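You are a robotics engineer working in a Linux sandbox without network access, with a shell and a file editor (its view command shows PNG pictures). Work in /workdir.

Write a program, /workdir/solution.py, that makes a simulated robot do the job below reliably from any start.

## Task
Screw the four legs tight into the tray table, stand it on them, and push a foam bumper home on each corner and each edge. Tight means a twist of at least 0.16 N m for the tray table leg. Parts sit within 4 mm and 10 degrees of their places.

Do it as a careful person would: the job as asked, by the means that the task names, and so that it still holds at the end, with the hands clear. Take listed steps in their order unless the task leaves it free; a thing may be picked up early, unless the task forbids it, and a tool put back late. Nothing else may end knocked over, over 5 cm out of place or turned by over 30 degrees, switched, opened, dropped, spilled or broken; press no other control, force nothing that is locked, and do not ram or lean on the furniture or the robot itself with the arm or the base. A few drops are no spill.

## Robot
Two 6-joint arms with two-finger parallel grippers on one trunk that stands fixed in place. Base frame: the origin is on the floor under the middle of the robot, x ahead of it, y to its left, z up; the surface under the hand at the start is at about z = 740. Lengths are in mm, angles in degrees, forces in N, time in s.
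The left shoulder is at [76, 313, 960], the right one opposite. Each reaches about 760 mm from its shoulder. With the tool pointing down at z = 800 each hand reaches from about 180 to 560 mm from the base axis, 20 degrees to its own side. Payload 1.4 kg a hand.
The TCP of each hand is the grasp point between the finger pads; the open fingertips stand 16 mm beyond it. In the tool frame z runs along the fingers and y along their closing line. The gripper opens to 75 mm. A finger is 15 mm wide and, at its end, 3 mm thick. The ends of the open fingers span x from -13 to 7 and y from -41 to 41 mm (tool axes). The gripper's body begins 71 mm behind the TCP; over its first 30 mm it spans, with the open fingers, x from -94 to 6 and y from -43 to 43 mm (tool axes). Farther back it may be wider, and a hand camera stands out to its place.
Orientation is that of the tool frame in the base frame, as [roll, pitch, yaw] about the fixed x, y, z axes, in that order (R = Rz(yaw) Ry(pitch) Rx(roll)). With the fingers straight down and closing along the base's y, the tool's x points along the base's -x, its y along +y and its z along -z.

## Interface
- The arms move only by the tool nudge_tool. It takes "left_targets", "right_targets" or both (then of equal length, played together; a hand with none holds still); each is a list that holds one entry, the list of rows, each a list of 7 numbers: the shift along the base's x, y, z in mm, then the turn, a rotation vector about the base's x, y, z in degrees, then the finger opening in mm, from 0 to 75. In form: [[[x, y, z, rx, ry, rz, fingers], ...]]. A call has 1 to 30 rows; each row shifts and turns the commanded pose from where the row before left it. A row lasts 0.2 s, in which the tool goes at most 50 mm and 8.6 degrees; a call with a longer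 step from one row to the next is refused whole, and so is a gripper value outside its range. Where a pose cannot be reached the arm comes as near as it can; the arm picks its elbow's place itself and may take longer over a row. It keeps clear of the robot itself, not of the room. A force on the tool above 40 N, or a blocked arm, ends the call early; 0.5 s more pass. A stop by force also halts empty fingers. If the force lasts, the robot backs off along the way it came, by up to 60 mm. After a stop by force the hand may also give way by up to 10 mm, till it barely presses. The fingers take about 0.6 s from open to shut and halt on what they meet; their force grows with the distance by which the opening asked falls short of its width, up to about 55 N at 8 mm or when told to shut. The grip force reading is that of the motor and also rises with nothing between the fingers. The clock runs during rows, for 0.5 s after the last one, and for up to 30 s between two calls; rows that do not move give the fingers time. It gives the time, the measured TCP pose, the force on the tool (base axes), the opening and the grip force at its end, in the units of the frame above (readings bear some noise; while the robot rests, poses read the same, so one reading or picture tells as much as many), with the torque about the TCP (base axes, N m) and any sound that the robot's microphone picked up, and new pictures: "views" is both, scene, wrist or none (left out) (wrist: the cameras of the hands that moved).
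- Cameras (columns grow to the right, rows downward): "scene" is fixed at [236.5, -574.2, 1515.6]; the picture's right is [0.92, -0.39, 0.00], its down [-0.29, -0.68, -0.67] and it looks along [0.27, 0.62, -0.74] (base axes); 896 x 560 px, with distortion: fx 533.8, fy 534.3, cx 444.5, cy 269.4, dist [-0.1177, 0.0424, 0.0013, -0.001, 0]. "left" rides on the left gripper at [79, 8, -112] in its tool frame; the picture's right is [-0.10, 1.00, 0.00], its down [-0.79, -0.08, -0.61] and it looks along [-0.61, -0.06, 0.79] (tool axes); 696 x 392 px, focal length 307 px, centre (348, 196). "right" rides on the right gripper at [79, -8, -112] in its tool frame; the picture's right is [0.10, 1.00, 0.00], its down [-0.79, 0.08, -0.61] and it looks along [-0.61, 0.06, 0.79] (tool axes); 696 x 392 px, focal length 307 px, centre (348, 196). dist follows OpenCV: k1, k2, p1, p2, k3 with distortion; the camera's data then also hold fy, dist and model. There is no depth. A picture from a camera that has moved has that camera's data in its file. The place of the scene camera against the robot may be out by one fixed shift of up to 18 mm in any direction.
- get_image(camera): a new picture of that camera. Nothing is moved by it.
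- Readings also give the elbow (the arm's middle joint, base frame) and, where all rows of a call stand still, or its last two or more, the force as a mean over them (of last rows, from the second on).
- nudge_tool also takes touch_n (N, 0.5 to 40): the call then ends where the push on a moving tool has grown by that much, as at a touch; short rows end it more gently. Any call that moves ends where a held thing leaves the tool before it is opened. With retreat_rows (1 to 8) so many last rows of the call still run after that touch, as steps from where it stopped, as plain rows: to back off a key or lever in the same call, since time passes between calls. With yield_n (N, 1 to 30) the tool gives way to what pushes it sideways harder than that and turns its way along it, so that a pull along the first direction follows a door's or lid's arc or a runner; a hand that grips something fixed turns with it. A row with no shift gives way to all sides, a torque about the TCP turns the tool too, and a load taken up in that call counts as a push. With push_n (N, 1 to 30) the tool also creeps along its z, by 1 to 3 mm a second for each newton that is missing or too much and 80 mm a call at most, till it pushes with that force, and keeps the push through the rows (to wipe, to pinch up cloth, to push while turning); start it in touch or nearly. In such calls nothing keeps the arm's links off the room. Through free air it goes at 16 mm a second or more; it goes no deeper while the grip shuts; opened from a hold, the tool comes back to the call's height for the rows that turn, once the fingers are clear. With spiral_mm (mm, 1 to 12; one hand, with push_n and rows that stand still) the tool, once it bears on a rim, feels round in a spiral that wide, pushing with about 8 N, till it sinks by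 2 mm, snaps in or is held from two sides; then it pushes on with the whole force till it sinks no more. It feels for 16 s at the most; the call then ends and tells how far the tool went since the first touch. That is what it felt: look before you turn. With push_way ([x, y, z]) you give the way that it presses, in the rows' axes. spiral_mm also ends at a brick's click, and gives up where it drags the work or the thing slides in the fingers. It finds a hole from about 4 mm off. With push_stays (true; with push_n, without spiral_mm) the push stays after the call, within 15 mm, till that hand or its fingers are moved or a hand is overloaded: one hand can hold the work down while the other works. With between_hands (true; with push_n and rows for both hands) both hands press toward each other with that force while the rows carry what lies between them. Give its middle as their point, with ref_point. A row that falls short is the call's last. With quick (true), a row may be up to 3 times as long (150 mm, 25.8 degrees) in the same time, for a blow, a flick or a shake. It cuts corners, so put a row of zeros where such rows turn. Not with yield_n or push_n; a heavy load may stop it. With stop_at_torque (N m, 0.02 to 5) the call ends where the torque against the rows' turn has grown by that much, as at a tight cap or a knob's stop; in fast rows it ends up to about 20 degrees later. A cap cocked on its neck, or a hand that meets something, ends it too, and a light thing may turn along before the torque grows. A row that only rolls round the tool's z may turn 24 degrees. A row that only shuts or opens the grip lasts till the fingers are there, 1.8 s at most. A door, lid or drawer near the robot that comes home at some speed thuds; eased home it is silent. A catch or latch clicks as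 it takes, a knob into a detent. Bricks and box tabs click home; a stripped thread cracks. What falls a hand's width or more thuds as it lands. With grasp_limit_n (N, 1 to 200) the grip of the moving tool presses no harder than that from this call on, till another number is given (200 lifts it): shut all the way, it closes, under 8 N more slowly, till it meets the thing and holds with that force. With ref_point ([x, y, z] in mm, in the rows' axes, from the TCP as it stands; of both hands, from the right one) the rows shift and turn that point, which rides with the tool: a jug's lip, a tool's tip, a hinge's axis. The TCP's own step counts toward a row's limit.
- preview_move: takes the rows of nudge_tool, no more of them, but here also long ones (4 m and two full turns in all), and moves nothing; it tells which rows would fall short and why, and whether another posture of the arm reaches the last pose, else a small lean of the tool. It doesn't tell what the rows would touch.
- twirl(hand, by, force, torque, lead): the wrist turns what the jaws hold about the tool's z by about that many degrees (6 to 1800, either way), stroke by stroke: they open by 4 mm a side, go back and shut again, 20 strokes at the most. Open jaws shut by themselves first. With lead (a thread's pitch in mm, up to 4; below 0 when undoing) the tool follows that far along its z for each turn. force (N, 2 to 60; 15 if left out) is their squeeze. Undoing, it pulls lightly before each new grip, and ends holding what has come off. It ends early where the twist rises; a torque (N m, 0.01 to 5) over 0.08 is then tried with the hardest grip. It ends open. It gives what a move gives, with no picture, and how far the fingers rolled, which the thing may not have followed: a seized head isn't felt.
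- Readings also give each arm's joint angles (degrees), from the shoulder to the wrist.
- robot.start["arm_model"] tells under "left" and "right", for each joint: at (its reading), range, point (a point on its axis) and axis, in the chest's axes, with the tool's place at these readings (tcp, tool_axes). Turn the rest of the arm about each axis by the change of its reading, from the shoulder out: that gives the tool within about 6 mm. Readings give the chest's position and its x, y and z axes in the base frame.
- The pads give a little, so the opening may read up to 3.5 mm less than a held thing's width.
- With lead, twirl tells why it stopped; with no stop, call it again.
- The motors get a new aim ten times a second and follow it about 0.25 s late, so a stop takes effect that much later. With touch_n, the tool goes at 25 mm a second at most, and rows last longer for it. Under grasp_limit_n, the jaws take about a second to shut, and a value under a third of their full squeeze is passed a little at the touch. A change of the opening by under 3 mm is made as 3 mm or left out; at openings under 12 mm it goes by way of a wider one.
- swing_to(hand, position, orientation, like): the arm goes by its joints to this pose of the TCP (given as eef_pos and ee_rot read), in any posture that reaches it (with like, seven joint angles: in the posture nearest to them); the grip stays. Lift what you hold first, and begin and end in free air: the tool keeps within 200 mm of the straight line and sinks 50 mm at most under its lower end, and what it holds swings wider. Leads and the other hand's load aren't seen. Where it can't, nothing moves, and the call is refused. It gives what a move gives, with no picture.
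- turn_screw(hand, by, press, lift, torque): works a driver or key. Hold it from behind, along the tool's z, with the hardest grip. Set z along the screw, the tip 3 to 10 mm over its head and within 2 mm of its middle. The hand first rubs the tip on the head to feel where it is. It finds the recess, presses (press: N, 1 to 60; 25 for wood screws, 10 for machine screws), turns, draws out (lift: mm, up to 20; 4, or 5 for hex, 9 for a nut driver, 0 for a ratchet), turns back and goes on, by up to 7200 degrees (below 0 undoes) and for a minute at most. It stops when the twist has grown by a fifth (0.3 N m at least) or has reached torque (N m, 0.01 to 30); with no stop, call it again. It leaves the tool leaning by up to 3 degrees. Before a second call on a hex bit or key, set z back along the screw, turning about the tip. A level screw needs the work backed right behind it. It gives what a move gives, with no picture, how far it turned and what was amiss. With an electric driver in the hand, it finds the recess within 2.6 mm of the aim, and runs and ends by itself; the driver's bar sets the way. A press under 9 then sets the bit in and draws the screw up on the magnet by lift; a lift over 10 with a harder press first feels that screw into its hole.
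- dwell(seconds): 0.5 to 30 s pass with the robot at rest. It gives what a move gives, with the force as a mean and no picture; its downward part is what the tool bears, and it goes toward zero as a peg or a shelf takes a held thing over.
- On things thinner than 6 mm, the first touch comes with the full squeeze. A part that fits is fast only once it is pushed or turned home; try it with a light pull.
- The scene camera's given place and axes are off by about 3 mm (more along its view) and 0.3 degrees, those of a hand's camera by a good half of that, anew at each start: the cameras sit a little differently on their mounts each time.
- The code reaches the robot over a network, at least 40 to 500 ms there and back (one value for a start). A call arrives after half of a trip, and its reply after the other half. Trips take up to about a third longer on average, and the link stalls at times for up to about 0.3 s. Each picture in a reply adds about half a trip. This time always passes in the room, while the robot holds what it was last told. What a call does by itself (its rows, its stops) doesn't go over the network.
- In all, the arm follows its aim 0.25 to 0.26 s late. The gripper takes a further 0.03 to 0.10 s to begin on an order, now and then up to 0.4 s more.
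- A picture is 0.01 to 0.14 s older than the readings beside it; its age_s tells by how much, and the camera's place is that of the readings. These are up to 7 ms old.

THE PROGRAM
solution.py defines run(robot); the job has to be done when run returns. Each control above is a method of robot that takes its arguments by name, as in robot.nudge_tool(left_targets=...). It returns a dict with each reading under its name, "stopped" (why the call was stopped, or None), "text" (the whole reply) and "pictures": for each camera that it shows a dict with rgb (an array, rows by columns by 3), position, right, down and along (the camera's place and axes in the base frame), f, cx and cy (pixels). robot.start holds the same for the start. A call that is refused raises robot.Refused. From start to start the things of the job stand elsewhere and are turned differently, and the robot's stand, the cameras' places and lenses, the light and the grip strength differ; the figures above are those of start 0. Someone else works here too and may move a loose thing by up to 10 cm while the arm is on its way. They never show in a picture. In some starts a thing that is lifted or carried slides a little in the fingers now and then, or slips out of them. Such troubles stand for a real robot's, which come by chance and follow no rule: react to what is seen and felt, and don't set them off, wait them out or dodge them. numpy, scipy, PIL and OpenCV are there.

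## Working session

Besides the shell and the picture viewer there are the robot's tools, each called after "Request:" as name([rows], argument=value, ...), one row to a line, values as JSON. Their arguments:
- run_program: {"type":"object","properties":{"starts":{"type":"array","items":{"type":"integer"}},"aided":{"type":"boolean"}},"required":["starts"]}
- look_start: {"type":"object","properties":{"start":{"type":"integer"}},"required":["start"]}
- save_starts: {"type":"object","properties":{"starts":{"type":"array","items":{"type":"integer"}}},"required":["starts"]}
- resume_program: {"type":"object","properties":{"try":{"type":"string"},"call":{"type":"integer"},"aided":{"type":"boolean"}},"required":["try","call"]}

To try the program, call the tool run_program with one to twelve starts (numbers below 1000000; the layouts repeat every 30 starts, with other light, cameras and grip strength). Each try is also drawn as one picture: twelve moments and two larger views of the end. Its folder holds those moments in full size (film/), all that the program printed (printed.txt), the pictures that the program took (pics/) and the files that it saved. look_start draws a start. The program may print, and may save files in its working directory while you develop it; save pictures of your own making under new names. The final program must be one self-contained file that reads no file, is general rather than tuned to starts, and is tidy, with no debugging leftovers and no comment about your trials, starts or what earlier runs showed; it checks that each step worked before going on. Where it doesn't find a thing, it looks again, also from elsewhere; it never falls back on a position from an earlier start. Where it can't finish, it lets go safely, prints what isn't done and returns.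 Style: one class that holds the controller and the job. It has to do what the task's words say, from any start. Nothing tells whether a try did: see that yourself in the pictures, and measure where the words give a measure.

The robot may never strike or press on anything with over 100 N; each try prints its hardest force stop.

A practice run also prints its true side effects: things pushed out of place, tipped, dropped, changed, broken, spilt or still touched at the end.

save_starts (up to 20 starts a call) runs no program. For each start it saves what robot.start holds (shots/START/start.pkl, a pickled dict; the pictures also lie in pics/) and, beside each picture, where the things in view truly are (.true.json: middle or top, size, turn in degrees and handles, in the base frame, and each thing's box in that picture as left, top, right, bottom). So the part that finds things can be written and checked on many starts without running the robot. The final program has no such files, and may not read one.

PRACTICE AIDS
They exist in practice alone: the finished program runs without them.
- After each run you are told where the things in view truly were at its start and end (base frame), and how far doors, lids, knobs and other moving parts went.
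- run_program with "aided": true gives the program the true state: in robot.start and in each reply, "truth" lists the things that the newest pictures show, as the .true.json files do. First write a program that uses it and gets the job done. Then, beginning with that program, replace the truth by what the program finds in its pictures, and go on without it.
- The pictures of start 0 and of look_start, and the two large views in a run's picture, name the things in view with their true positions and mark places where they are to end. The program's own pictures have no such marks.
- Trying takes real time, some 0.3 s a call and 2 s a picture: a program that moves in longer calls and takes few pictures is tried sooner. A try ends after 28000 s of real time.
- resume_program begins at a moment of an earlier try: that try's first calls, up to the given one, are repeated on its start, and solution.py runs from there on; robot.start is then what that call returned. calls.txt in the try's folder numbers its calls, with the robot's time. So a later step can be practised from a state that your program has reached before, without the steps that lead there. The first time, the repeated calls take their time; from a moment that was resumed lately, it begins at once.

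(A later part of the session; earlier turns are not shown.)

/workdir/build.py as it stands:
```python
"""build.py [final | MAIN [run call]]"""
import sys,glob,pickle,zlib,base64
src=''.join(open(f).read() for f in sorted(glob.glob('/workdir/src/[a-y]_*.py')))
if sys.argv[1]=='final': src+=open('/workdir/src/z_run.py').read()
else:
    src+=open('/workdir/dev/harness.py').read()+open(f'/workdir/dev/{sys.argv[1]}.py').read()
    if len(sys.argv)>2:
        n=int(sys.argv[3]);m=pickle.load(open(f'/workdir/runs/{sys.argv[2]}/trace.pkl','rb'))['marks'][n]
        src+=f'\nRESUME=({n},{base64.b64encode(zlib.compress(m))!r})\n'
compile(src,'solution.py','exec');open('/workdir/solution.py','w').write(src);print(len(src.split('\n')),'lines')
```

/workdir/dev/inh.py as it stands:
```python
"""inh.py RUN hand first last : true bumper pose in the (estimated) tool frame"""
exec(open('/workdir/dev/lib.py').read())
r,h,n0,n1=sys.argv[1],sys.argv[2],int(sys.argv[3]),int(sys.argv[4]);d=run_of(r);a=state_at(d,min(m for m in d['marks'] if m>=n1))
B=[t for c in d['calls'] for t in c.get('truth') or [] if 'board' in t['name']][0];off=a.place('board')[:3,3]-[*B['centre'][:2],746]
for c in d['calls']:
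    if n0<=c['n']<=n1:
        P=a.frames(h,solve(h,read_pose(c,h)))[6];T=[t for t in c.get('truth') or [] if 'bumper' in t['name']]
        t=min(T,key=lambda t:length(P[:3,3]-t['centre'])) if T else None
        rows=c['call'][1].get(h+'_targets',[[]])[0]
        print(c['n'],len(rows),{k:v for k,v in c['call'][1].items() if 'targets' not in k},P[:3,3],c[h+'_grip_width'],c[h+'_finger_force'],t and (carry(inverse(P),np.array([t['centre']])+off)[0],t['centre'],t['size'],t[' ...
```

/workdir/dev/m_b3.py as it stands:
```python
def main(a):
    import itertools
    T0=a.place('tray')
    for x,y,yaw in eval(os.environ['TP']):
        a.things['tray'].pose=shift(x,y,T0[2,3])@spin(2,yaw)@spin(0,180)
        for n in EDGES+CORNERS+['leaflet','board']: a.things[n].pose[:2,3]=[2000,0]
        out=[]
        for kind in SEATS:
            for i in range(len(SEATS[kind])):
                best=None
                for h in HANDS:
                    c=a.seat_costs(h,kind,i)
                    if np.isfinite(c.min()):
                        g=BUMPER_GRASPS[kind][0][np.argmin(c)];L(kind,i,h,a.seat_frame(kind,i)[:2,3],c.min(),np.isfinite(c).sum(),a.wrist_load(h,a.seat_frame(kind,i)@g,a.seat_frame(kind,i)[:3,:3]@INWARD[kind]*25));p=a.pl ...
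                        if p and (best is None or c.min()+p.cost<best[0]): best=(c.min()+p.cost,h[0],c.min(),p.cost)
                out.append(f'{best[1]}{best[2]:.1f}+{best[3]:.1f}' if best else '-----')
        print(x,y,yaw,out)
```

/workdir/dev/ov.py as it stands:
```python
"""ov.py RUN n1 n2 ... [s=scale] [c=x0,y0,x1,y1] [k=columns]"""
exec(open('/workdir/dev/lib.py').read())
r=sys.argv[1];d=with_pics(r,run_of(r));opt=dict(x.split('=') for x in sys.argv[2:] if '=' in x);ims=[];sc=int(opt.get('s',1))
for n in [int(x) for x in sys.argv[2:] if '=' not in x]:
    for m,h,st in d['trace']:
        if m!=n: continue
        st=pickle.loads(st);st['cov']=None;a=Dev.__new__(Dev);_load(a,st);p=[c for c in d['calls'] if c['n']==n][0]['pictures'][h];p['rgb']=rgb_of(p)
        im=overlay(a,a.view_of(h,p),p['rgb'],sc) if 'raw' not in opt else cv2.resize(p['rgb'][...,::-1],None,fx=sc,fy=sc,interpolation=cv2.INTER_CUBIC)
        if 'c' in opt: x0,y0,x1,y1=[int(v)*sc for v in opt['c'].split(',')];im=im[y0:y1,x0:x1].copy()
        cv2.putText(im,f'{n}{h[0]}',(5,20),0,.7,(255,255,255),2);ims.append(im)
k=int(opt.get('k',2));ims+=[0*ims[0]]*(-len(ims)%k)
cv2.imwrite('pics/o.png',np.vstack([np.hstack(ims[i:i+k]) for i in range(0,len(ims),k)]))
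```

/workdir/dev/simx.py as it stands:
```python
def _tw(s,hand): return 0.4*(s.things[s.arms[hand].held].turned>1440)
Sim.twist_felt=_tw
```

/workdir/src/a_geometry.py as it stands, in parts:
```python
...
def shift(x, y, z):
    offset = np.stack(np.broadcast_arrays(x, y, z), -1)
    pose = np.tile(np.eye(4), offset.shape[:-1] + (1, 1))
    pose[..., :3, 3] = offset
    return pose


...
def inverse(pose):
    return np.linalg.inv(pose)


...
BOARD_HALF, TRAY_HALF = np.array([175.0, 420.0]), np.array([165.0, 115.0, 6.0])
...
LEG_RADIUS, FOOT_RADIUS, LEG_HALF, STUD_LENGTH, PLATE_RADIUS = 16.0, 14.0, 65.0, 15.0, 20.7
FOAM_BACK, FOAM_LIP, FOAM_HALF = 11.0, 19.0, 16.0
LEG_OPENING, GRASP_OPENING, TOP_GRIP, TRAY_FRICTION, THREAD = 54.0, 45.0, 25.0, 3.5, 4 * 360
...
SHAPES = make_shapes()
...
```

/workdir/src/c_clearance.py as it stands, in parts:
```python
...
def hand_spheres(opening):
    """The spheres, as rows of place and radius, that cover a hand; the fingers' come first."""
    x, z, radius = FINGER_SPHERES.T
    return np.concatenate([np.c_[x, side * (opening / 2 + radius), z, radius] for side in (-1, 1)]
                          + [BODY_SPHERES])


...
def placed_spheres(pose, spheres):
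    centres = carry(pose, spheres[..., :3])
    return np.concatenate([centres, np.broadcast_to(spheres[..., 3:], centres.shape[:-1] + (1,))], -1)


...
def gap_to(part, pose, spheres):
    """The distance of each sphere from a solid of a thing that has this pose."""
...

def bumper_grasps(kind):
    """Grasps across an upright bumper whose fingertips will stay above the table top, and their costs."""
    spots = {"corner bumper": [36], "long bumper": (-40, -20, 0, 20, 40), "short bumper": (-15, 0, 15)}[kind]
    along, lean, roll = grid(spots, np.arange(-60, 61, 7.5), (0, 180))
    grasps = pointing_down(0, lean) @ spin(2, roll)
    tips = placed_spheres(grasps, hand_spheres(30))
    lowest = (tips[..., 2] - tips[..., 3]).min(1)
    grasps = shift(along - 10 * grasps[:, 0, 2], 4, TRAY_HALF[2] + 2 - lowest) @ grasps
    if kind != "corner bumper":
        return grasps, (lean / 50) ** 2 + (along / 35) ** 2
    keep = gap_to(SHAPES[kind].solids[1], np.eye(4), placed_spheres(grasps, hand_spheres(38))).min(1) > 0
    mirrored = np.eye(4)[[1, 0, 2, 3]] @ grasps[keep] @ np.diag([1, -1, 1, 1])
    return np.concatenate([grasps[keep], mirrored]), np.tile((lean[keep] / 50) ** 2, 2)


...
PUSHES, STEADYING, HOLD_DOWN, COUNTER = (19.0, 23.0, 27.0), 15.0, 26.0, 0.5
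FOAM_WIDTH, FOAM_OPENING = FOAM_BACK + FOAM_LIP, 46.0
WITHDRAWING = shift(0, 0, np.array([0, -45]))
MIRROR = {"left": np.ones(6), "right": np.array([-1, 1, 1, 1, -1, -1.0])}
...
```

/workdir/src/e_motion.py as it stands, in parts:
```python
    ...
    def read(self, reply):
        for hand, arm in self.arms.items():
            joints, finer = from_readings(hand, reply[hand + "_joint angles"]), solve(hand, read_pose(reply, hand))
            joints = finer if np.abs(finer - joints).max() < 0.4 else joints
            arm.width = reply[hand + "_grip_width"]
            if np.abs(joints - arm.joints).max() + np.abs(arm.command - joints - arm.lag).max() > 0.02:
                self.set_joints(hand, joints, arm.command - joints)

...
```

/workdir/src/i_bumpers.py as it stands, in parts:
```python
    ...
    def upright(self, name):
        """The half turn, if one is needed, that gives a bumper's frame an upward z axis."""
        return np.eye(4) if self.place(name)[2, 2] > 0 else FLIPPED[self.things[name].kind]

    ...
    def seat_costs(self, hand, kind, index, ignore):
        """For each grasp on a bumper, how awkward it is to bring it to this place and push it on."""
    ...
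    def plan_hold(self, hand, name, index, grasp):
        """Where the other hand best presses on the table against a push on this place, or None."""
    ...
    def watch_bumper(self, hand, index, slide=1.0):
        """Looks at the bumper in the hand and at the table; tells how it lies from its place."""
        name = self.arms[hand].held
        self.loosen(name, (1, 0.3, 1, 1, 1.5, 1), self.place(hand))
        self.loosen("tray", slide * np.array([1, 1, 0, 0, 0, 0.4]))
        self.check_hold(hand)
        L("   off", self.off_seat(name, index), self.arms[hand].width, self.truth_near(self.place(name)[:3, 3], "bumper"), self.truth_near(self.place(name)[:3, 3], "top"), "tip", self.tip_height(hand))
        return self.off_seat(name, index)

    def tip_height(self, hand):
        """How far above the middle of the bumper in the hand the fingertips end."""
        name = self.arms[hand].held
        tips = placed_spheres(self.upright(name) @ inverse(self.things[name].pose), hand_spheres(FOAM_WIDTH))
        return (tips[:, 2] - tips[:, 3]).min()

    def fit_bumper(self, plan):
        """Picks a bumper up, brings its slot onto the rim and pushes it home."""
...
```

```bash
cd /workdir; for r in 029 030 031 032; do echo == $r; grep -v "MARK\|cand" runs/${r}_start22/log.txt | cut -c1-220 | head -42; done; python3 dev/inh.py 034_start22 left 248 252; python3 dev/ov.py 034_start22 249 s=2 k=1
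```

```text
== 029
[249 814]   look right innov 1.4 0.15 
[251 819]   look left innov 1.7 0.29 
[251 819] {'try': (array([-0.2, -1.1,  1. ]), -90.0, 180)}
[251 819] 132
[251 819]   plan corner bumper 1 left 2.0 slant 15 at [40.6  4.  24.6] to [272.1 157.  884.7] [0. 0. 1.]
[251 819] [[-1.   0.  -0.3 40.6]
 [ 0.   1.   0.   4. ]
 [ 0.3  0.  -1.  24.6]
 [ 0.   0.   0.   1. ]]
[253 825]   look left innov 1.9 0.38 
[255 829]   settle left 0.5 calls 1
[256 831] STOPPED stopped in row 1 (left hand): the held thing left the tool; the commanded pose is now the measured one
[257 832]   grip left 26.5 -> 25.6 2.4
[258 834] picked left p [327.7 279.4 818.7] q [ 13.4  12.6 134.3  31.4  15.3 -76. ] lag [-0.1 -1.3 -0.9  0.6  0.3  0.6] F [0.8, -0.6, -0.8] [0.01, -0.02, 0.04] w 25.6
[259 835]   look left innov 0.6 0.2 co1:661/0.74/0.65 co1(array([-1.7, -0.1, -0. ]), 46.0, 91)
[259 835] {'co1': (array([-1.7, -0.1, -0. ]), 46.0, 91)}
[259 835] sw False [ 1.  0. -0.] [ 0. -1.  0.]
[262 849] SOUND heard: thud
[263 850]   look left innov 1.1 0.33 co1:680/0.11/0.02 co1(array([  1. ,  -2.1, 121.7]), -90.0, 131)
[263 850] [-19.6 -31.9   9.3  -9.1  -0.2  -0.1] (([255.0, 160.0, 770.0], -90.0, 131), ([391.0, -13.0, 876.0], -90.0, 180))
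[263 850] holder 3.522649644144917 [34.5 37.3 70.8 64.7 -7.2  8. ]
[266 859] hold right p [389.4 -40.3 906.2] q [34.6 37.  72.3 63.7 -6.7  7.5] lag [ 0.7  8.7  2.2 -0.4  3.6 -0.7] F [0.1, -1.2, 25.5] [-0.01, 0.17, 0.02] w 0.0
[268 862]   look left innov 0.7 0.09 co1:705/0.17/0.05 co1(array([  6.6,   2.9, 121. ]), -89.0, 131)
[268 862] [-24.3 -26.1   8.8  -8.9   0.1  -0.5] (([255.0, 160.0, 770.0], -89.0, 131), ([391.0, -13.0, 876.0], -90.0, 180))
[268 862] in hand [40.9  3.  24.2]
[269 864] -26 17 4 9 0 2 0 left p [267.8 144.3 915.8] q [-49.2  17.1 102.7  69.8  -2.1  42.5] lag [ 0.5  1.2 -1.1 -1.  -0.9  0.4] F [-1.8, 1.9, -0.8] [0.02, 0.02, 0.01] w 25.2
[269 864]     [-27.3 -10.2   8.   -7.7   0.3  -0.9] (([255.0, 160.0, 770.0], -89.0, 131), ([391.0, -13.0, 876.0], -90.0, 180))
[270 866] -26 17 0 9 0 2 -4 left p [273.1 136.6 909.4] q [-49.6  17.8 102.7  67.2  -1.7  42. ] lag [-0.3  1.5  1.3 -2.3  1.  -0.5] F [0.5, 0.6, 6.2] [0.04, -0.03, -0.04] w 25.2
[270 866]     [-18.9  -4.6   0.5  -6.5  -1.3  -0.8] (([255.0, 160.0, 770.0], -89.0, 131), ([391.0, -13.0, 876.0], -90.0, 180))
[271 868] -26 13 0 5 0 3 -2 left p [275.7 137.6 909.1] q [-50.6  15.8 104.8  64.6  -5.   40. ] lag [-0.2 -0.7  0.8 -2.1 -1.1 -0.2] F [1.4, -1.1, 1.9] [0.0, 0.06, 0.01] w 25.2
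[271 868]     [-19.9  -0.5   0.   -2.4  -1.   -0.5] (([255.0, 160.0, 770.0], -89.0, 131), ([391.0, -13.0, 876.0], -90.0, 180))
[272 870] -26 6 0 0 0 3 0 left p [285.5 138.4 907.7] q [-51.5  14.3 106.9  60.8  -9.4  38.3] lag [-0.5 -1.4  0.6 -0.8 -0.8 -0.5] F [1.5, -1.8, 0.8] [-0.02, 0.04, -0.02] w 25.2
[272 870]     [-20.7  11.7  -1.5   3.2  -0.8  -0.5] (([255.0, 160.0, 770.0], -89.0, 131), ([391.0, -13.0, 876.0], -90.0, 180))
[273 872] -26 0 0 0 0 3 0 left p [288.9 140.8 909. ] q [-50.3  14.5 106.5  61.   -9.3  39.7] lag [ 0.3  1.3 -1.2  0.1 -1.   0.5] F [-0.6, 2.0, -0.3] [-0.02, -0.01, 0.01] w 25.2
[273 872]     [-23.1  15.3  -0.2   3.   -0.8  -0.9] (([255.0, 160.0, 770.0], -89.0, 131), ([391.0, -13.0, 876.0], -90.0, 180))
[274 875] -12 0 0 0 3 1 0 left p [282.8 116.  907.3] q [-53.   16.8 103.   61.3  -6.3  37. ] lag [-0.5  1.2 -1.  -1.   1.2 -0.4] F [-1.9, 2.8, 0.7] [0.02, -0.01, -0.02] w 25.2
[274 875]     [ 2.7  7.9 -3.6  1.8 -3.2 -0.2] (([255.0, 160.0, 770.0], -89.0, 131), ([391.0, -13.0, 876.0], -90.0, 180))
[275 877] 0 0 0 0 4 2 0 left p [287.   97.7 907.1] q [-54.2  18.8  99.8  60.8  -5.9  35.9] lag [-0.6  1.2 -0.9 -1.7  0.5 -0.3] F [-1.3, 1.8, -0.3] [0.02, 0.01, 0.0] w 25.6
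[275 877]     [21.8 12.4 -5.   2.5 -4.8 -0.3] (([255.0, 160.0, 770.0], -89.0, 131), ([391.0, -13.0, 876.0], -90.0, 180))
[276 880] 0 0 0 0 6 6 0 left p [288.   99.2 908.1] q [-53.7  18.9  99.6  60.8  -6.5  36.5] lag [ 0.5  1.  -1.5 -8.6 -2.5  1.7] F [-6.3, 3.5, 2.8] [0.06, 0.14, -0.01] w 25.9
[276 880]     [20.1 13.5 -3.7  2.6 -4.4 -0.6] (([255.0, 160.0, 770.0], -89.0, 131), ([391.0, -13.0, 876.0], -90.0, 180))
[277 881] 0 0 0 0 8 8 0 left p [287.6 100.  908.4] q [-53.7  18.9  99.6  60.8  -6.6  36.6] lag [  0.5   0.9  -2.2 -12.8  -3.    2.2] F [-6.6, 3.4, 2.6] [0.1, 0.15, -0.04] w 25.9
== 030
[249 814]   look right innov 1.4 0.15 
[251 819]   look left innov 1.7 0.29 
[251 819] {'try': (array([-0.2, -1.1,  1. ]), -90.0, 180)}
[251 819] 132
[251 819]   plan corner bumper 1 left 2.7 slant 15 at [40.6  4.  23.6] to [272.1 157.  884.7] [0. 0. 1.]
[251 819] [[-1.   0.  -0.3 40.6]
 [ 0.   1.   0.   4. ]
 [ 0.3  0.  -1.  23.6]
 [ 0.   0.   0.   1. ]]
[253 825]   look left innov 1.8 0.31 
[255 829]   settle left 0.66 calls 1
[256 830]   grip left 28.8 -> 29.2 1.9
[257 832] STOPPED stopped in row 1 (left hand): the held thing left the tool; the commanded pose is now the measured one
[258 833] FAILED pick_up a move was stopped: stopped in row 1 (left hand): the held thing left the tool; the commanded pose is now the measured one
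[258 833] Traceback (most recent call last):
  File "solution.py", line 2142, in run
    try: main(a)
         ~~~~^^^
  File "solution.py", line 2159, in main
    a.pick_up('left',name,p.grasp,48,30,200)
    ~~~~~~~~~^^^^^^^^^^^^^^^^^^^^^^^^^^^^^^^
  File "solution.py", line 2126, in method
    try: return getattr(Assembler, name)(s, *a, **k)
                ~~~~~~~~~~~~~~~~~~~~~~~~^^^^^^^^^^^^
  File "solution.py", line 1557, in pick_up
    self.glide(hand, shift(0, 0, 35) @ self.place(hand), 0.5)
    ~~~~~~~~~~^^^^^^^^^^^^^^^^^^^^^^^^^^^^^^^^^^^^^^^^^^^^^^^
  File "solution.py", line 1206, in glide
    self.drive({hand: self.joint_path(hand, poses)}, pace, hold, **options)
    ~~~~~~~~~~^^^^^^^^^^^^^^^^^^^^^^^^^^^^^^^^^^^^^^^^^^^^^^^^^^^^^^^^^^^^^
  File "solution.py", line 1177, in drive
    raise RuntimeError(f"a move was stopped: {stopped}")
RuntimeError: a move was stopped: stopped in row 1 (left hand): the held thing left the tool; the commanded pose is now the measured one

== 031
[249 814]   look right innov 1.3 0.17 
[251 819]   look left innov 1.4 0.25 
[251 819] {'try': (array([-0.1, -1.1,  1. ]), -90.0, 180)}
[251 819] 132
[251 819]   plan corner bumper 1 left 2.7 slant 15 at [40.6  4.  23.6] to [272.4 157.  884.8] [0. 0. 1.]
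[251 819] [[-1.   0.  -0.3 40.6]
 [ 0.   1.   0.   4. ]
 [ 0.3  0.  -1.  23.6]
 [ 0.   0.   0.   1. ]]
[253 825]   look left innov 2.0 0.5 
[255 829]   grip left 26 -> 26.6 4.3
[256 830] STOPPED stopped in row 1 (left hand): the held thing left the tool; the commanded pose is now the measured one
[257 831] FAILED pick_up a move was stopped: stopped in row 1 (left hand): the held thing left the tool; the commanded pose is now the measured one
[257 831] Traceback (most recent call last):
  File "solution.py", line 2140, in run
    try: main(a)
         ~~~~^^^
  File "solution.py", line 2157, in main
    a.pick_up('left',name,shift(0,0,-14)@p.grasp,48,30,200)
    ~~~~~~~~~^^^^^^^^^^^^^^^^^^^^^^^^^^^^^^^^^^^^^^^^^^^^^^
  File "solution.py", line 2124, in method
    try: return getattr(Assembler, name)(s, *a, **k)
                ~~~~~~~~~~~~~~~~~~~~~~~~^^^^^^^^^^^^
  File "solution.py", line 1555, in pick_up
    self.glide(hand, shift(0, 0, 35) @ self.place(hand), 0.5)
    ~~~~~~~~~~^^^^^^^^^^^^^^^^^^^^^^^^^^^^^^^^^^^^^^^^^^^^^^^
  File "solution.py", line 1206, in glide
    self.drive({hand: self.joint_path(hand, poses)}, pace, hold, **options)
    ~~~~~~~~~~^^^^^^^^^^^^^^^^^^^^^^^^^^^^^^^^^^^^^^^^^^^^^^^^^^^^^^^^^^^^^
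  File "solution.py", line 1177, in drive
    raise RuntimeError(f"a move was stopped: {stopped}")
RuntimeError: a move was stopped: stopped in row 1 (left hand): the held thing left the tool; the commanded pose is now the measured one

== 032
[249 814]   look right innov 1.4 0.15 
[251 819]   look left innov 1.5 0.26 
[251 819] {'try': (array([-0.2, -1.2,  1. ]), -90.0, 180)}
[251 819] 132
[251 819]   plan corner bumper 1 left 2.7 slant 15 at [40.6  4.  23.6] to [272.3 157.  884.8] [0. 0. 1.]
[251 819] [[-1.   0.  -0.3 40.6]
 [ 0.   1.   0.   4. ]
 [ 0.3  0.  -1.  23.6]
 [ 0.   0.   0.   1. ]]
[253 825]   look left innov 1.9 0.44 
[255 830]   grip left 0 -> 26.6 16.2
[259 846] above left p [292.9  90.2 973.9] q [-54.4  24.9  77.7  83.4  -6.9  35.1] lag [-0.2 -0.3 -0.7 -0.4 -1.  -0.3] F [1.3, -1.1, 0.8] [0.0, 0.03, -0.01] w 21.6
[260 848] above 40 left p [295.7  89.7 955.7] q [-54.1  24.9  82.   78.4  -7.6  35.3] lag [ 0.4  1.9 -0.5 -0.3 -1.1  0.9] F [-1.0, 0.7, 1.2] [0.02, 0.01, 0.05] w 21.6
[261 850] above 25 left p [296.7  91.3 940.1] q [-53.8  25.3  85.1  75.1  -7.6  35.9] lag [ 0.7  2.1 -0.6 -0.3 -1.2  0.7] F [-0.9, -0.7, 1.5] [-0.02, 0.02, 0.02] w 21.6
[262 852] above 12 left p [298.4  92.6 927.1] q [-53.5  25.8  87.4  72.3  -7.8  35.6] lag [ 0.7  2.2 -0.7 -0.2 -1.1 -0.4] F [-0.3, 0.7, 1.6] [0.0, 0.02, -0.01] w 21.6
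[263 853]   look left innov 1.6 0.35 co1:551/0.59/0.54 co1(array([-0.2, -0. , -2.5]), -135.0, 89)
[264 855] down left p [296.7  92.  912.6] q [-53.5  26.5  89.7  69.9  -7.2  35.6] lag [ 0.8  2.1 -0.7 -0.3  0.2  1. ] F [-0.8, 0.8, -0.4] [0.01, -0.01, 0.01] w 21.6
[266 859]   settle left 0.6 calls 1
[266 859] 0.6046540493532575
[267 861]   grip left 0 -> 25.9 11.1
[268 863] picked left p [296.6  96.  937.5] q [-53.9  25.2  85.9  75.3  -8.3  34.9] lag [-0.2 -0.6 -2.3  1.   0.2 -0.3] F [-0.8, -0.6, -1.3] [-0.02, -0.04, -0.03] w 18.7
[269 864]   look left innov 0.7 0.07 co1:662/0.52/0.51 co1(array([ 6.1, -0.1,  0.6]), -133.0, 91)
[269 864] {'co1': (array([ 6.1, -0.1,  0.6]), -133.0, 91)}
[269 864] sw False [ 1.  0. -0.] [ 0. -1.  0.]
[271 869]   look left innov 0.7 0.26 co1:682/1.00/1.00 co1(array([0.4, 0.8, 0.2]), -135.0, 88)
[271 869] [-22.8 -34.6   7.   -5.6   1.3  -0.4] (([253.0, 160.0, 890.0], -135.0, 88), ([391.0, -13.0, 876.0], -90.0, 180))
[271 869] popped left p [246.2 138.7 915.3] q [-52.8  16.3 104.1  70.4  -0.4  39.1] lag [ 0.1  1.6 -0.5 -0.4 -0.  -0.2] F [0.6, 0.7, 0.8] [0.02, 0.03, 0.0] w 27.7
[271 869] holder 3.512376330547137 [34.4 37.3 70.8 64.8 -7.2  7.9]
[274 878] hold right p [389.7 -38.9 906.2] q [34.3 37.6 71.3 64.3 -6.7  7.5] lag [-0.4  7.2  3.9 -2.1  3.5 -0.9] F [0.8, 1.4, 21.7] [-0.1, 0.11, 0.01] w 0.0
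[275 879]   look left innov 0.2 0.08 co1:690/0.98/0.94 co1(array([-0.2,  1.1, -0.3]), -135.0, 88)
[275 879] [-23.2 -35.2   6.5  -5.2   1.5  -0.4] (([253.0, 160.0, 890.0], -135.0, 88), ([391.0, -13.0, 876.0], -90.0, 180))
[275 879] in hand [41.   6.  25.4]
[276 881] -24 17 4 9 0 2 0 left p [265.2 140.3 917.4] q [-47.9  19.5  99.3  73.2   2.   45. ] lag [ 1.1  1.7 -2.1 -1.2 -1.5  1.1] F [-3.9, 0.7, -1.1] [0.0, 0.04, 0.01] w 27.7
[276 881]     [-23.5 -17.3   8.4  -9.1  -0.2  -0.5] (([270.0, 159.0, 891.0], -135.0, 86), ([391.0, -13.0, 876.0], -90.0, 180))
[277 883] -24 17 0 9 0 2 -4 left p [266.5 139.4 910.6] q [-48.   20.  100.3  71.4   1.7  44.7] lag [ 0.4  2.2 -0.3 -3.7 -1.9  0.2] F [-1.9, -1.3, 5.8] [-0.04, 0.01, -0.05] w 27.7
[277 883]     [-22.7 -15.8   1.4  -8.7  -0.2  -0.4] (([271.0, 159.0, 885.0], -135.0, 87), ([391.0, -13.0, 876.0], -90.0, 180))
[278 886] -24 13 0 5 0 3 -2 left p [265.4 140.  910.9] q [-48.8  18.  102.   69.6   0.4  43.1] lag [ 0.1 -0.7 -0.4 -4.4 -4.3  0. ] F [-0.6, -2.1, 2.4] [0.0, 0.18, -0.04] w 27.7
[278 886]     [-23.  -16.3   1.2  -6.4  -0.6   0. ] (([271.0, 159.0, 884.0], -134.0, 89), ([391.0, -13.0, 876.0], -90.0, 180))
[279 888] -24 6 0 0 0 3 0 left p [263.7 140.6 910.2] q [-50.2  15.8 104.6  66.9  -2.1  40.6] lag [ 0.4 -0.8 -1.  -4.2 -5.7  0.5] F [-1.7, -2.3, -0.9] [-0.03, 0.19, -0.05] w 27.7
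[279 888]     [-23.6 -16.6   0.   -2.7  -0.4   0.4] (([271.0, 159.0, 884.0], -134.0, 91), ([391.0, -13.0, 876.0], -90.0, 180))
[280 889] -24 0 0 0 0 3 0 left p [264.4 141.7 909.8] q [-49.9  16.6 104.1  67.5  -2.1  41.3] lag [ 1.8  1.8 -3.2 -3.4 -5.9  1.9] F [-8.4, 0.6, -0.9] [-0.02, 0.14, -0.07] w 27.7
[280 889]     [-25.  -15.9  -0.   -3.3  -0.    0. ] (([271.0, 160.0, 884.0], -135.0, 91), ([391.0, -13.0, 876.0], -90.0, 180))
248 12 {'quick': True} [335.5 345.9 818.2] 45.7 0.1 (array([-25.6,   5.6,  52.6]), [321.0, 344.0, 762.0], [85.0, 33.0, 60.0], 45.0, 90, [746.0, 779.0])
249 1 {'views': 'wrist'} [335.6 346.  818.2] 45.7 0.0 (array([-25.5,   5.5,  52.6]), [321.0, 344.0, 762.0], [85.0, 33.0, 60.0], 45.0, 90, [746.0, 779.0])
250 7 {} [299.1 344.9 793. ] 45.7 0.1 (array([-36.2,   5.7,   7.8]), [321.0, 344.0, 762.0], [85.0, 33.0, 60.0], 45.0, 90, [746.0, 779.0])
251 1 {'grasp_limit_n': 20} [298.7 346.8 795.7] 0.0 28.9 (array([-38.4,   3.9,   9.4]), [321.0, 344.0, 762.0], [85.0, 33.0, 60.0], 44.0, 90, [746.0, 779.0])
252 5 {} [339.1 348.6 815.8] 49.7 0.1 (array([-21. ,   2. ,  53.4]), [321.0, 344.0, 762.0], [85.0, 33.0, 60.0], 44.0, 90, [746.0, 779.0])
```

View /workdir/pics/o.png

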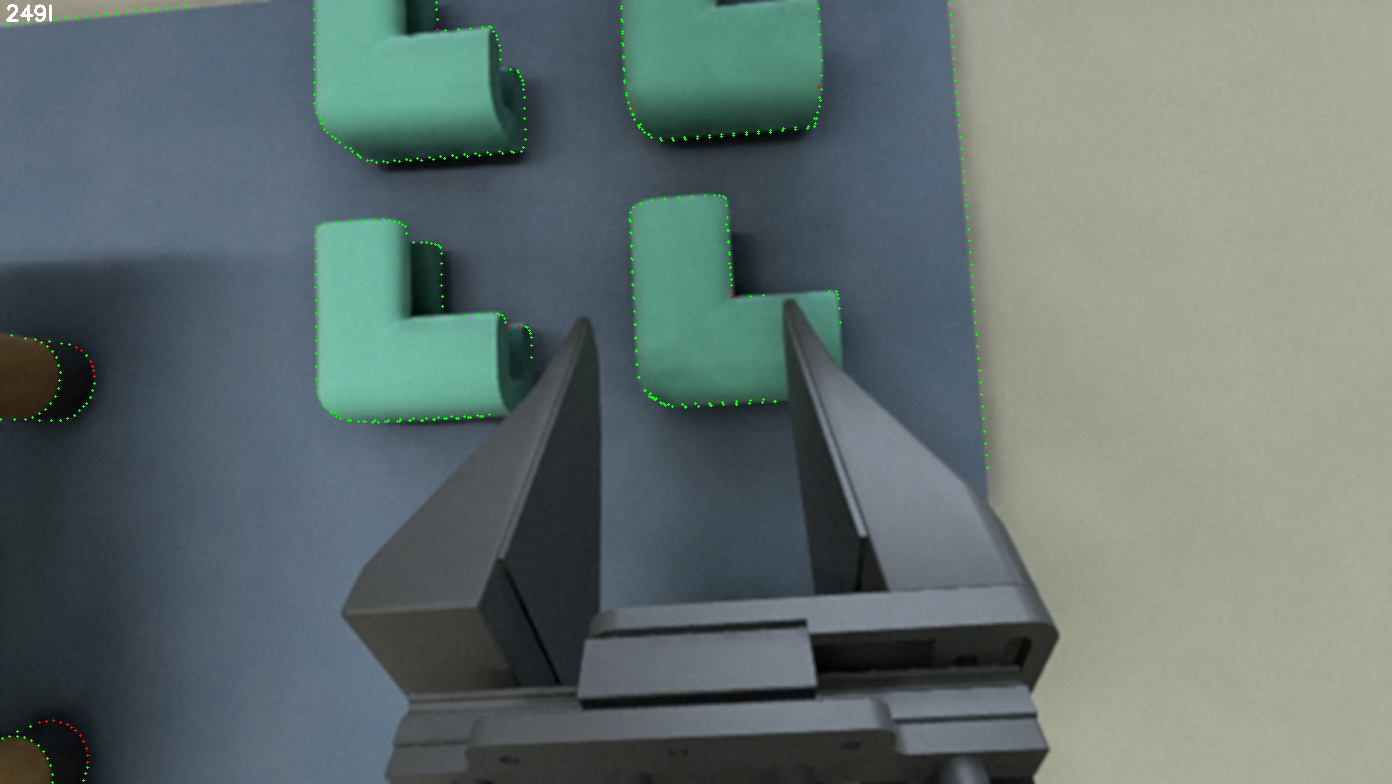

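```bash
cd /workdir; python3 dev/inh.py 032_start22 left 253 272 | cut -c1-220; python3 dev/inh.py 029_start22 left 253 259 | cut -c1-220; python3 dev/ov.py 032_start22 263 269 271 275 s=2 k=2 c=200,60,520,300 raw=1
```

```text
253 1 {'views': 'wrist'} [325.1 289.1 814.7] 48.6 0.0 (array([24.8,  4.9, 60. ]), [321.0, 244.0, 762.0], [85.0, 33.0, 60.0], 45.0, 90, [746.0, 779.0])
254 8 {} [326.6 282.  768.6] 48.6 0.1 (array([28.1,  7.7, 13.6]), [321.0, 244.0, 762.0], [85.0, 33.0, 60.0], 45.0, 90, [746.0, 779.0])
255 1 {'grasp_limit_n': 10} [325.8 281.5 767.8] 26.6 16.2 (array([29. ,  7.8, 12.1]), [320.0, 243.0, 763.0], [85.0, 33.0, 60.0], 45.0, 89, [746.0, 779.0])
256 7 {} [324.1 282.6 802.7] 21.6 5.8 (array([29.5,  8.2, 14.2]), [318.0, 243.0, 796.0], [85.0, 33.0, 60.0], 45.0, 89, [779.0, 813.0])
257 0 {'quick': True} [324.5 282.7 802.9] 21.6 6.1 (array([29.6,  7.6, 14.4]), [319.0, 243.0, 796.0], [85.0, 33.0, 60.0], 45.0, 89, [779.0, 813.0])
258 20 {} [327.  196.  947.8] 21.6 5.8 (array([26.9,  8.6, 11.7]), [300.0, 193.0, 938.0], [85.0, 33.0, 60.0], -38.0, 94, [914.0, 962.0])
259 22 {} [292.9  89.7 974.1] 21.6 5.6 (array([29.1,  8.9, 13.7]), [303.0, 114.0, 968.0], [85.0, 33.0, 60.0], -135.0, 89, [951.0, 985.0])
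260 5 {} [297.   90.4 955. ] 21.6 6.0 (array([26.8,  8.6, 11.9]), [307.0, 112.0, 950.0], [85.0, 33.0, 60.0], -135.0, 89, [934.0, 967.0])
261 4 {} [298.   92.1 939.2] 21.6 5.0 (array([27.3,  8.5, 11.3]), [308.0, 114.0, 935.0], [85.0, 33.0, 60.0], -136.0, 89, [918.0, 952.0])
262 4 {} [299.6  93.5 926.2] 21.6 5.8 (array([26.8,  9.1, 11.3]), [310.0, 115.0, 922.0], [85.0, 33.0, 60.0], -135.0, 89, [905.0, 939.0])
263 1 {'views': 'wrist'} [299.7  93.6 926.1] 21.6 5.8 (array([26.7,  9. , 11.2]), [310.0, 115.0, 922.0], [85.0, 33.0, 60.0], -135.0, 89, [905.0, 939.0])
264 5 {} [297.5  94.  912.1] 21.6 5.7 (array([28.2,  9.5, 11.4]), [308.0, 117.0, 908.0], [85.0, 33.0, 60.0], -135.0, 89, [890.0, 925.0])
265 7 {} [297.6  95.9 928.4] 37.4 0.1 (array([21.5,  9.2, 28.3]), [308.0, 117.0, 907.0], [85.0, 33.0, 60.0], -135.0, 90, [890.0, 923.0])
266 3 {} [298.3  96.  930.9] 37.4 0.0 (array([20.9,  8.4, 30.6]), [308.0, 117.0, 907.0], [85.0, 33.0, 60.0], -135.0, 90, [890.0, 923.0])
267 1 {'grasp_limit_n': 20} [297.9  95.6 931. ] 25.9 11.1 (array([21.2,  8.8, 30.8]), [308.0, 117.0, 907.0], [85.0, 33.0, 60.0], -134.0, 90, [890.0, 923.0])
268 4 {} [296.5  95.9 938.3] 18.7 14.4 (array([21.8,  9.2, 31.3]), [307.0, 118.0, 914.0], [85.0, 33.0, 60.0], -134.0, 90, [897.0, 930.0])
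269 1 {'views': 'wrist'} [296.3  95.7 938.5] 17.6 16.1 (array([21.9,  8.5, 31.5]), [306.0, 118.0, 914.0], [85.0, 33.0, 60.0], -133.0, 91, [897.0, 931.0])
270 11 {} [246.3 138.9 914.8] 27.7 24.4 (array([21.9,  9. , 29.8]), [253.0, 160.0, 890.0], [85.0, 33.0, 60.0], -135.0, 88, [870.0, 911.0])
271 1 {'views': 'wrist'} [246.3 138.9 914.8] 27.7 23.1 (array([21.9,  9. , 29.8]), [253.0, 160.0, 890.0], [85.0, 33.0, 60.0], -135.0, 88, [870.0, 911.0])
272 0 {'quick': True} [246.1 139.1 914.5] 27.7 23.3 (array([21.8,  9.2, 29.5]), [253.0, 160.0, 890.0], [85.0, 33.0, 60.0], -135.0, 88, [869.0, 911.0])
253 1 {'views': 'wrist'} [327.7 289.6 830.1] 48.6 0.0 (array([22.3,  8.1, 75. ]), [321.0, 244.0, 762.0], [85.0, 33.0, 60.0], 45.0, 90, [746.0, 779.0])
254 8 {} [324.  281.4 784.5] 48.6 0.1 (array([23.6,  4.9, 29.3]), [321.0, 244.0, 762.0], [85.0, 33.0, 60.0], 45.0, 90, [746.0, 779.0])
255 3 {} [326.1 278.6 785.3] 48.6 0.1 (array([20.6,  7.1, 29.4]), [321.0, 244.0, 762.0], [85.0, 33.0, 60.0], 45.0, 90, [746.0, 779.0])
256 1 {'grasp_limit_n': 200} [326.4 278.6 785.3] 25.9 2.4 (array([21.5,  7.5, 29.7]), [321.0, 243.0, 762.0], [85.0, 33.0, 60.0], 46.0, 90, [746.0, 779.0])
257 0 {'hand': 'left', 'position': [327.0000000000001, 275.1000000000001, 787.8], 'orientation': [-173.99999999999997, -14.299999999999988, -91.70000000000003], 'like': [-13.186367526313797, 18.10521962154174, 0.0, 138.0
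258 7 {} [329.  279.9 819. ] 25.6 1.9 (array([21.6,  6.9, 30.5]), [324.0, 244.0, 795.0], [85.0, 33.0, 60.0], 46.0, 91, [778.0, 812.0])
259 1 {'views': 'wrist'} [329.2 279.9 819.1] 25.6 1.5 (array([21.6,  7.1, 30.6]), [324.0, 244.0, 795.0], [85.0, 33.0, 60.0], 46.0, 91, [778.0, 812.0])
```

View /workdir/pics/o.png

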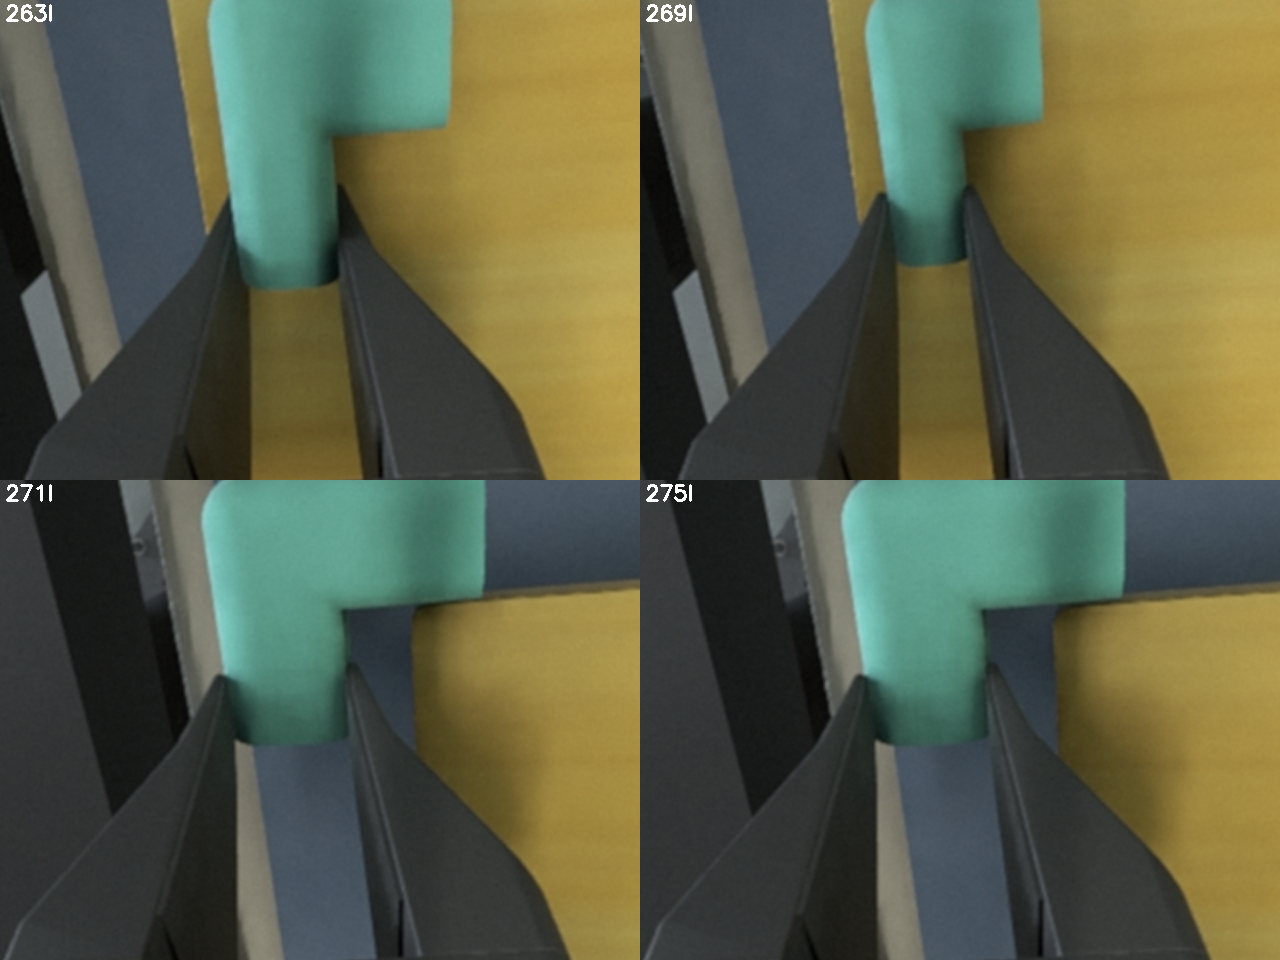

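```bash
cd /workdir; python3 - <<'E'
def sub(f,a,b,n=1):
    s=open(f).read(); assert a in s,(f,a); open(f,'w').write(s.replace(a,b,n))
sub('src/c_clearance.py','''    tips = placed_spheres(grasps, hand_spheres(30))
    lowest = (tips[..., 2] - tips[..., 3]).min(1)
    grasps = shift(along - 10 * grasps[:, 0, 2], 4, TRAY_HALF[2] + 2 - lowest) @ grasps
    if kind != "corner bumper":
        return grasps, (lean / 50) ** 2 + (along / 35) ** 2
    keep = gap_to(SHAPES[kind].solids[1], np.eye(4), placed_spheres(grasps, hand_spheres(38))).min(1) > 0
    mirrored = np.eye(4)[[1, 0, 2, 3]] @ grasps[keep] @ np.diag([1, -1, 1, 1])
    return np.concatenate([grasps[keep], mirrored]), np.tile((lean[keep] / 50) ** 2, 2)
''','''    grasps = shift(along - 12 * grasps[:, 0, 2], 4, TRAY_HALF[2] + 1.5 - tip_height(grasps)) @ grasps
    spheres = placed_spheres(grasps, hand_spheres(38))
    keep = np.min([gap_to(part, np.eye(4), spheres) for part in SHAPES[kind].solids], (0, 2)) > 0
    if kind != "corner bumper":
        return grasps[keep], ((lean / 50) ** 2 + (along / 35) ** 2)[keep]
    mirrored = np.eye(4)[[1, 0, 2, 3]] @ grasps[keep] @ np.diag([1, -1, 1, 1])
    return np.concatenate([grasps[keep], mirrored]), np.tile((lean[keep] / 50) ** 2, 2)
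''')
sub('src/c_clearance.py','''def bumper_grasps(kind):''','''def tip_height(poses):
    """The height at which the fingertips end."""
    tips = placed_spheres(poses, hand_spheres(FOAM_WIDTH)[:4])
    return (tips[..., 2] - tips[..., 3]).min(-1)


def bumper_grasps(kind):''')
sub('src/c_clearance.py','\nFOAM_WIDTH, FOAM_OPENING = FOAM_BACK + FOAM_LIP, 46.0','')
sub('src/a_geometry.py','FOAM_BACK, FOAM_LIP, FOAM_HALF = 11.0, 19.0, 16.0','FOAM_BACK, FOAM_LIP, FOAM_WIDTH, FOAM_HALF, FOAM_OPENING = 11.0, 19.0, 30.0, 16.0, 46.0')
sub('src/i_bumpers.py','''    def tip_height(self, hand):
        """How far above the middle of the bumper in the hand the fingertips end."""
        name = self.arms[hand].held
        tips = placed_spheres(self.upright(name) @ inverse(self.things[name].pose), hand_spheres(FOAM_WIDTH))
        return (tips[:, 2] - tips[:, 3]).min()

''','')
sub('src/i_bumpers.py','self.tip_height(hand))','tip_height(self.upright(name) @ inverse(self.things[name].pose)))')
sub('dev/m_b3.py',"a.seat_costs(h,kind,i)","a.seat_costs(h,kind,i,[])")
sub('dev/m_b3.py',"p=a.plan_hold(h,kind,i,g)","p=a.plan_hold(h,kind+' 1',i,g)")
sub('dev/m_b3.py',"if p and (best is None or c.min()+p.cost<best[0]): best=(c.min()+p.cost,h[0],c.min(),p.cost)","if p is not None and (best is None or c.min()<best[0]): best=(c.min(),h[0],c.min(),np.isfinite(c).sum())")
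sub('dev/m_b3.py',"{best[2]:.1f}+{best[3]:.1f}","{best[2]:.1f}/{best[3]}")
E
TP="[(400,0,90),(400,0,75),(420,-70,90),(420,-70,75),(420,-70,105),(380,-70,90),(380,-20,90),(380,30,90),(380,80,90),(380,130,90),(380,180,90),(360,180,90),(380,180,105),(380,180,75),(340,30,90),(340,-70,90)]" timeout 550 python3 dev/sim.py m_b3 025_start22:247; python3 dev/sim.py m_b4 025_start22:247 -v 2>&1 | cut -c1-230 | grep "fitting\|plan\|Error"
```

```text
400 0 90 ['r3.2/5', 'l3.3/10', 'l3.4/25', 'r3.3/23', 'l5.7/3', 'r3.2/39', 'l3.1/29', 'r3.1/27']
400 0 75 ['r3.1/14', 'l3.4/4', 'l3.2/29', 'r3.3/26', 'r4.2/8', 'r3.1/35', 'l3.0/26', 'r3.2/29']
420 -70 90 ['r3.2/5', 'l3.4/5', 'l3.4/20', 'r3.3/23', '-----', 'r3.3/46', 'l3.2/26', 'r3.0/26']
420 -70 75 ['r3.1/16', 'l3.6/3', 'l3.3/28', 'r3.4/22', 'r4.3/7', 'r3.1/39', 'l3.1/23', 'r3.1/29']
420 -70 105 ['r3.5/3', 'l3.2/13', 'r3.1/14', 'r3.2/28', 'l5.4/4', 'l3.2/30', 'l3.4/30', 'r3.0/24']
380 -70 90 ['r3.2/6', 'l3.3/14', 'l3.4/21', 'r3.3/21', 'r4.4/10', 'l3.2/35', 'l3.2/28', 'r3.0/29']
380 -20 90 ['r3.2/6', 'l3.2/15', 'l3.4/23', 'r3.3/22', 'r5.4/6', 'l3.2/39', 'l3.1/29', 'r3.1/28']
380 30 90 ['r3.2/10', 'l3.2/14', 'l3.4/24', 'r3.4/21', 'l4.7/12', 'l3.2/44', 'l3.1/30', 'r3.1/27']
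380 80 90 ['r3.2/10', 'l3.2/10', 'l3.3/24', 'r3.4/19', 'l4.3/22', 'r3.1/33', 'l3.1/30', 'r3.2/26']
380 130 90 ['r3.3/8', 'l3.2/6', 'l3.2/22', 'r3.4/20', 'l4.1/26', 'r3.2/28', 'l3.0/29', 'r3.3/25']
380 180 90 ['r3.3/6', 'l3.3/11', 'l3.2/24', 'r3.4/20', 'l4.1/20', 'r3.3/23', 'l3.1/29', 'r3.4/23']
360 180 90 ['r3.3/7', 'l3.3/19', 'l3.2/22', 'r3.4/22', 'l3.9/45', 'r3.3/23', 'l3.1/30', 'r3.4/22']
380 180 105 ['r3.6/2', 'l3.2/26', 'l3.3/20', 'r3.4/18', 'l3.9/50', 'l3.2/51', 'l3.0/27', 'r3.2/20']
380 180 75 ['r3.3/11', 'l3.5/9', 'l3.2/26', 'l3.1/20', 'r5.6/2', 'l3.5/96', 'l3.1/28', 'r3.6/43']
340 30 90 ['r3.1/17', 'l3.2/24', 'l3.4/21', 'r3.4/22', 'l3.9/27', 'r3.1/39', 'l3.1/30', 'r3.1/27']
340 -70 90 ['r3.2/17', 'l3.2/16', 'l3.4/25', 'r3.3/19', 'r4.2/30', 'r3.1/45', 'l3.2/28', 'r3.0/28']
== 025_start22:247 calls 0 pics 0 t 0 cpu 58
  fitting 0 [ 506.7 -170.9] None
  fitting 1 [502.5 159.1] corner bumper 1 left 3.7 at [37.6  4.  23.8] [-0.1  0.  -1. ] q [-20.3  35.5  71.8  59.4  -1.7 -20.1] hold [394.9  36.1 906. ] [40.  26.8 90.9 32.1 -4.2 39.3]
  fitting 0 [ 506.7 -170.9] None
  fitting 3 [ 276.7 -173.8] corner bumper 3 right 4.9 at [28.7  4.  23.9] [ 0.6  0.  -0.8] q [ 35.6 -18.7 139.9  25.6  21.8  32.5] hold [385.2 -57.8 905.1] [-37.7  50.7  54.   62.1  31.2 -29. ]
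  fitting 0 [ 506.7 -170.9] None
  fitting 2 [272.6 156.2] corner bumper 2 left 3.8 at [39.1  4.  23.1] [-0.3  0.  -1. ] q [-54.2  20.4  99.5  66.4  -7.8  35.1] hold [419.3 -37.4 904.7] [ 23.1  47.8  60.6  69.9 -31.   18.1]
  fitting 0 [ 506.7 -170.9] None
  plan corner bumper 4 left 7.7 slant 15 at [ 4.  32.9 11.1] to [356.9  64.8 907.3] [0. 0. 1.]
  fitting 0 [ 506.7 -170.9] corner bumper 4 right 3.4 at [ 4.  39.1 24.2] [ 0.  -0.3 -1. ] q [17.6 30.3 80.7 53.4  5.9 19.5] hold [392.6 -41.  906.4] [-45.5  26.7  88.9  28.4   2.2 -22.1]
  fitting 0 [504.6  -5.9] None
  fitting 1 [274.6  -8.8] None
  plan long bumper 1 right 14.4 slant 165 at [  3.1   4.  -12.2] to [384.2  29.6 907.4] [-0. -0. -1.]
  fitting 0 [504.6  -5.9] long bumper 1 left 7.0 at [46.   4.  22.2] [-0.5  0.  -0.9] q [ -19.1   38.3   79.    45.3   29.3 -111.9] hold [427.  -34.4 906.1] [ 39.2  20.  100.7  29.7  -2.2 -54.9]
  fitting 1 [274.6  -8.8] None
  plan long bumper 2 None
  fitting 1 [ 391.7 -172.3] short bumper 1 right 3.2 at [-0.   4.  23.1] [ 0.  0. -1.] q [18.9 27.9 85.5 65.7  1.4 21.3] hold [390.9  32.5 905.9] [-33.3  20.6  98.5  30.   20.8  -2.4]
  fitting 1 [274.6  -8.8] None
  plan long bumper 2 None
  fitting 0 [387.5 157.6] None
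  plan short bumper 2 right 8.0 slant 15 at [-3.1  4.  11.1] to [362.3  32.6 907.4] [0. 0. 1.]
  fitting 1 [274.6  -8.8] None
  plan long bumper 2 None
  fitting 0 [387.6 157.6] short bumper 2 left 3.4 at [ 1.6  4.  23.8] [-0.1  0.  -1. ] q [-24.8  19.1  96.2  51.8  -2.3 -24.6] hold [382.3 -38.2 906.7] [32.2 19.4 99.9 37.2 -6.9 37.6]
  fitting 1 [274.6  -8.8] None
  plan long bumper 2 None
RuntimeError: no bumper can be brought to its place
```

```bash
cd /workdir; python3 build.py m_b4 025_start22 247
```

```text
2367 lines
```

Request:
resume_program(try="025_start22", call=247, aided=true)

```text
start 22: the program ran to its end; ended at 869 s after 22 calls; force stops 0; side effects: tray top is still touched; tray bumper1 is still touched; picture: runs/035_start22/film.png
truly, at the start (base frame, mm): tray table top middle [360.0, 10.0, 760.0], turned -90.0 degrees; tray table leg middle [498.0, 287.0, 761.0], turned 95.0 degrees; tray table leg middle [468.0, 377.0, 761.0], turned -96.0 degrees; tray table leg middle [446.0, 215.0, 811.0], turned 16.0 degrees; tray table leg middle [507.0, 191.0, 762.0], turned -177.0 degrees; corner bumper middle [321.0, 244.0, 762.0], turned 45.0 degrees; corner bumper middle [321.0, 344.0, 762.0], turned 45.0 degrees; corner bumper middle [231.0, 244.0, 762.0], turned 45.0 degrees; corner bumper middle [231.0, 344.0, 762.0], turned 45.0 degrees; long edge bumper middle [360.0, -211.0, 762.0], turned 0.0 degrees; short edge bumper middle [280.0, -336.0, 762.0], turned 0.0 degrees; long edge bumper middle [360.0, -273.0, 762.0], turned 0.0 degrees; short edge bumper middle [440.0, -336.0, 762.0], turned 0.0 degrees; work board middle [360.0, 10.0, 743.0], turned -90.0 degrees; tray table leaflet middle [710.0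, 101.0, 873.0], turned -87.0 degrees
truly, at the end (base frame, mm): tray table top middle [391.0, -14.0, 876.0], turned -90.0 degrees; tray table leg middle [457.0, 103.0, 811.0], turned -72.0 degrees; tray table leg middle [323.0, 103.0, 811.0], turned 106.0 degrees; corner bumper middle [512.0, 157.0, 887.0], turned 136.0 degrees; corner bumper middle [321.0, 344.0, 762.0], turned 45.0 degrees; corner bumper middle [231.0, 244.0, 762.0], turned 45.0 degrees; corner bumper middle [231.0, 344.0, 762.0], turned 45.0 degrees; long edge bumper middle [360.0, -211.0, 762.0], turned 0.0 degrees; short edge bumper middle [280.0, -336.0, 762.0], turned 0.0 degrees; long edge bumper middle [360.0, -273.0, 762.0], turned 0.0 degrees; work board middle [360.0, 10.0, 743.0], turned -90.0 degrees; tray table leaflet middle [710.0, 101.0, 873.0], turned -87.0 degrees
^^^^^^^^^^^^^^^^^
                other: (np.array([self.place(other)] * 6), bearing)},
                ^^^^^^^^^^^^^^^^^^^^^^^^^^^^^^^^^^^^^^^^^^^^^^^^^^^^^
               0.7, at_once=True, least=np.array([1, 7, 3, 4, 5, 1]))
               ^^^^^^^^^^^^^^^^^^^^^^^^^^^^^^^^^^^^^^^^^^^^^^^^^^^^^^
  File "solution.py", line 1271, in exert
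    self.drive(paths, pace, hold, loads, **options)
    ~~~~~~~~~~^^^^^^^^^^^^^^^^^^^^^^^^^^^^^^^^^^^^^
  File "solution.py", line 1225, in drive
    raise RuntimeError(f"a move was stopped: {stopped}")
RuntimeError: a move was stopped: stopped in row 14 (left hand): the arm was blocked (hand on something outside); the commanded pose is now the measured one

calls 269 time 869.3 cpu 2 wall 87
```

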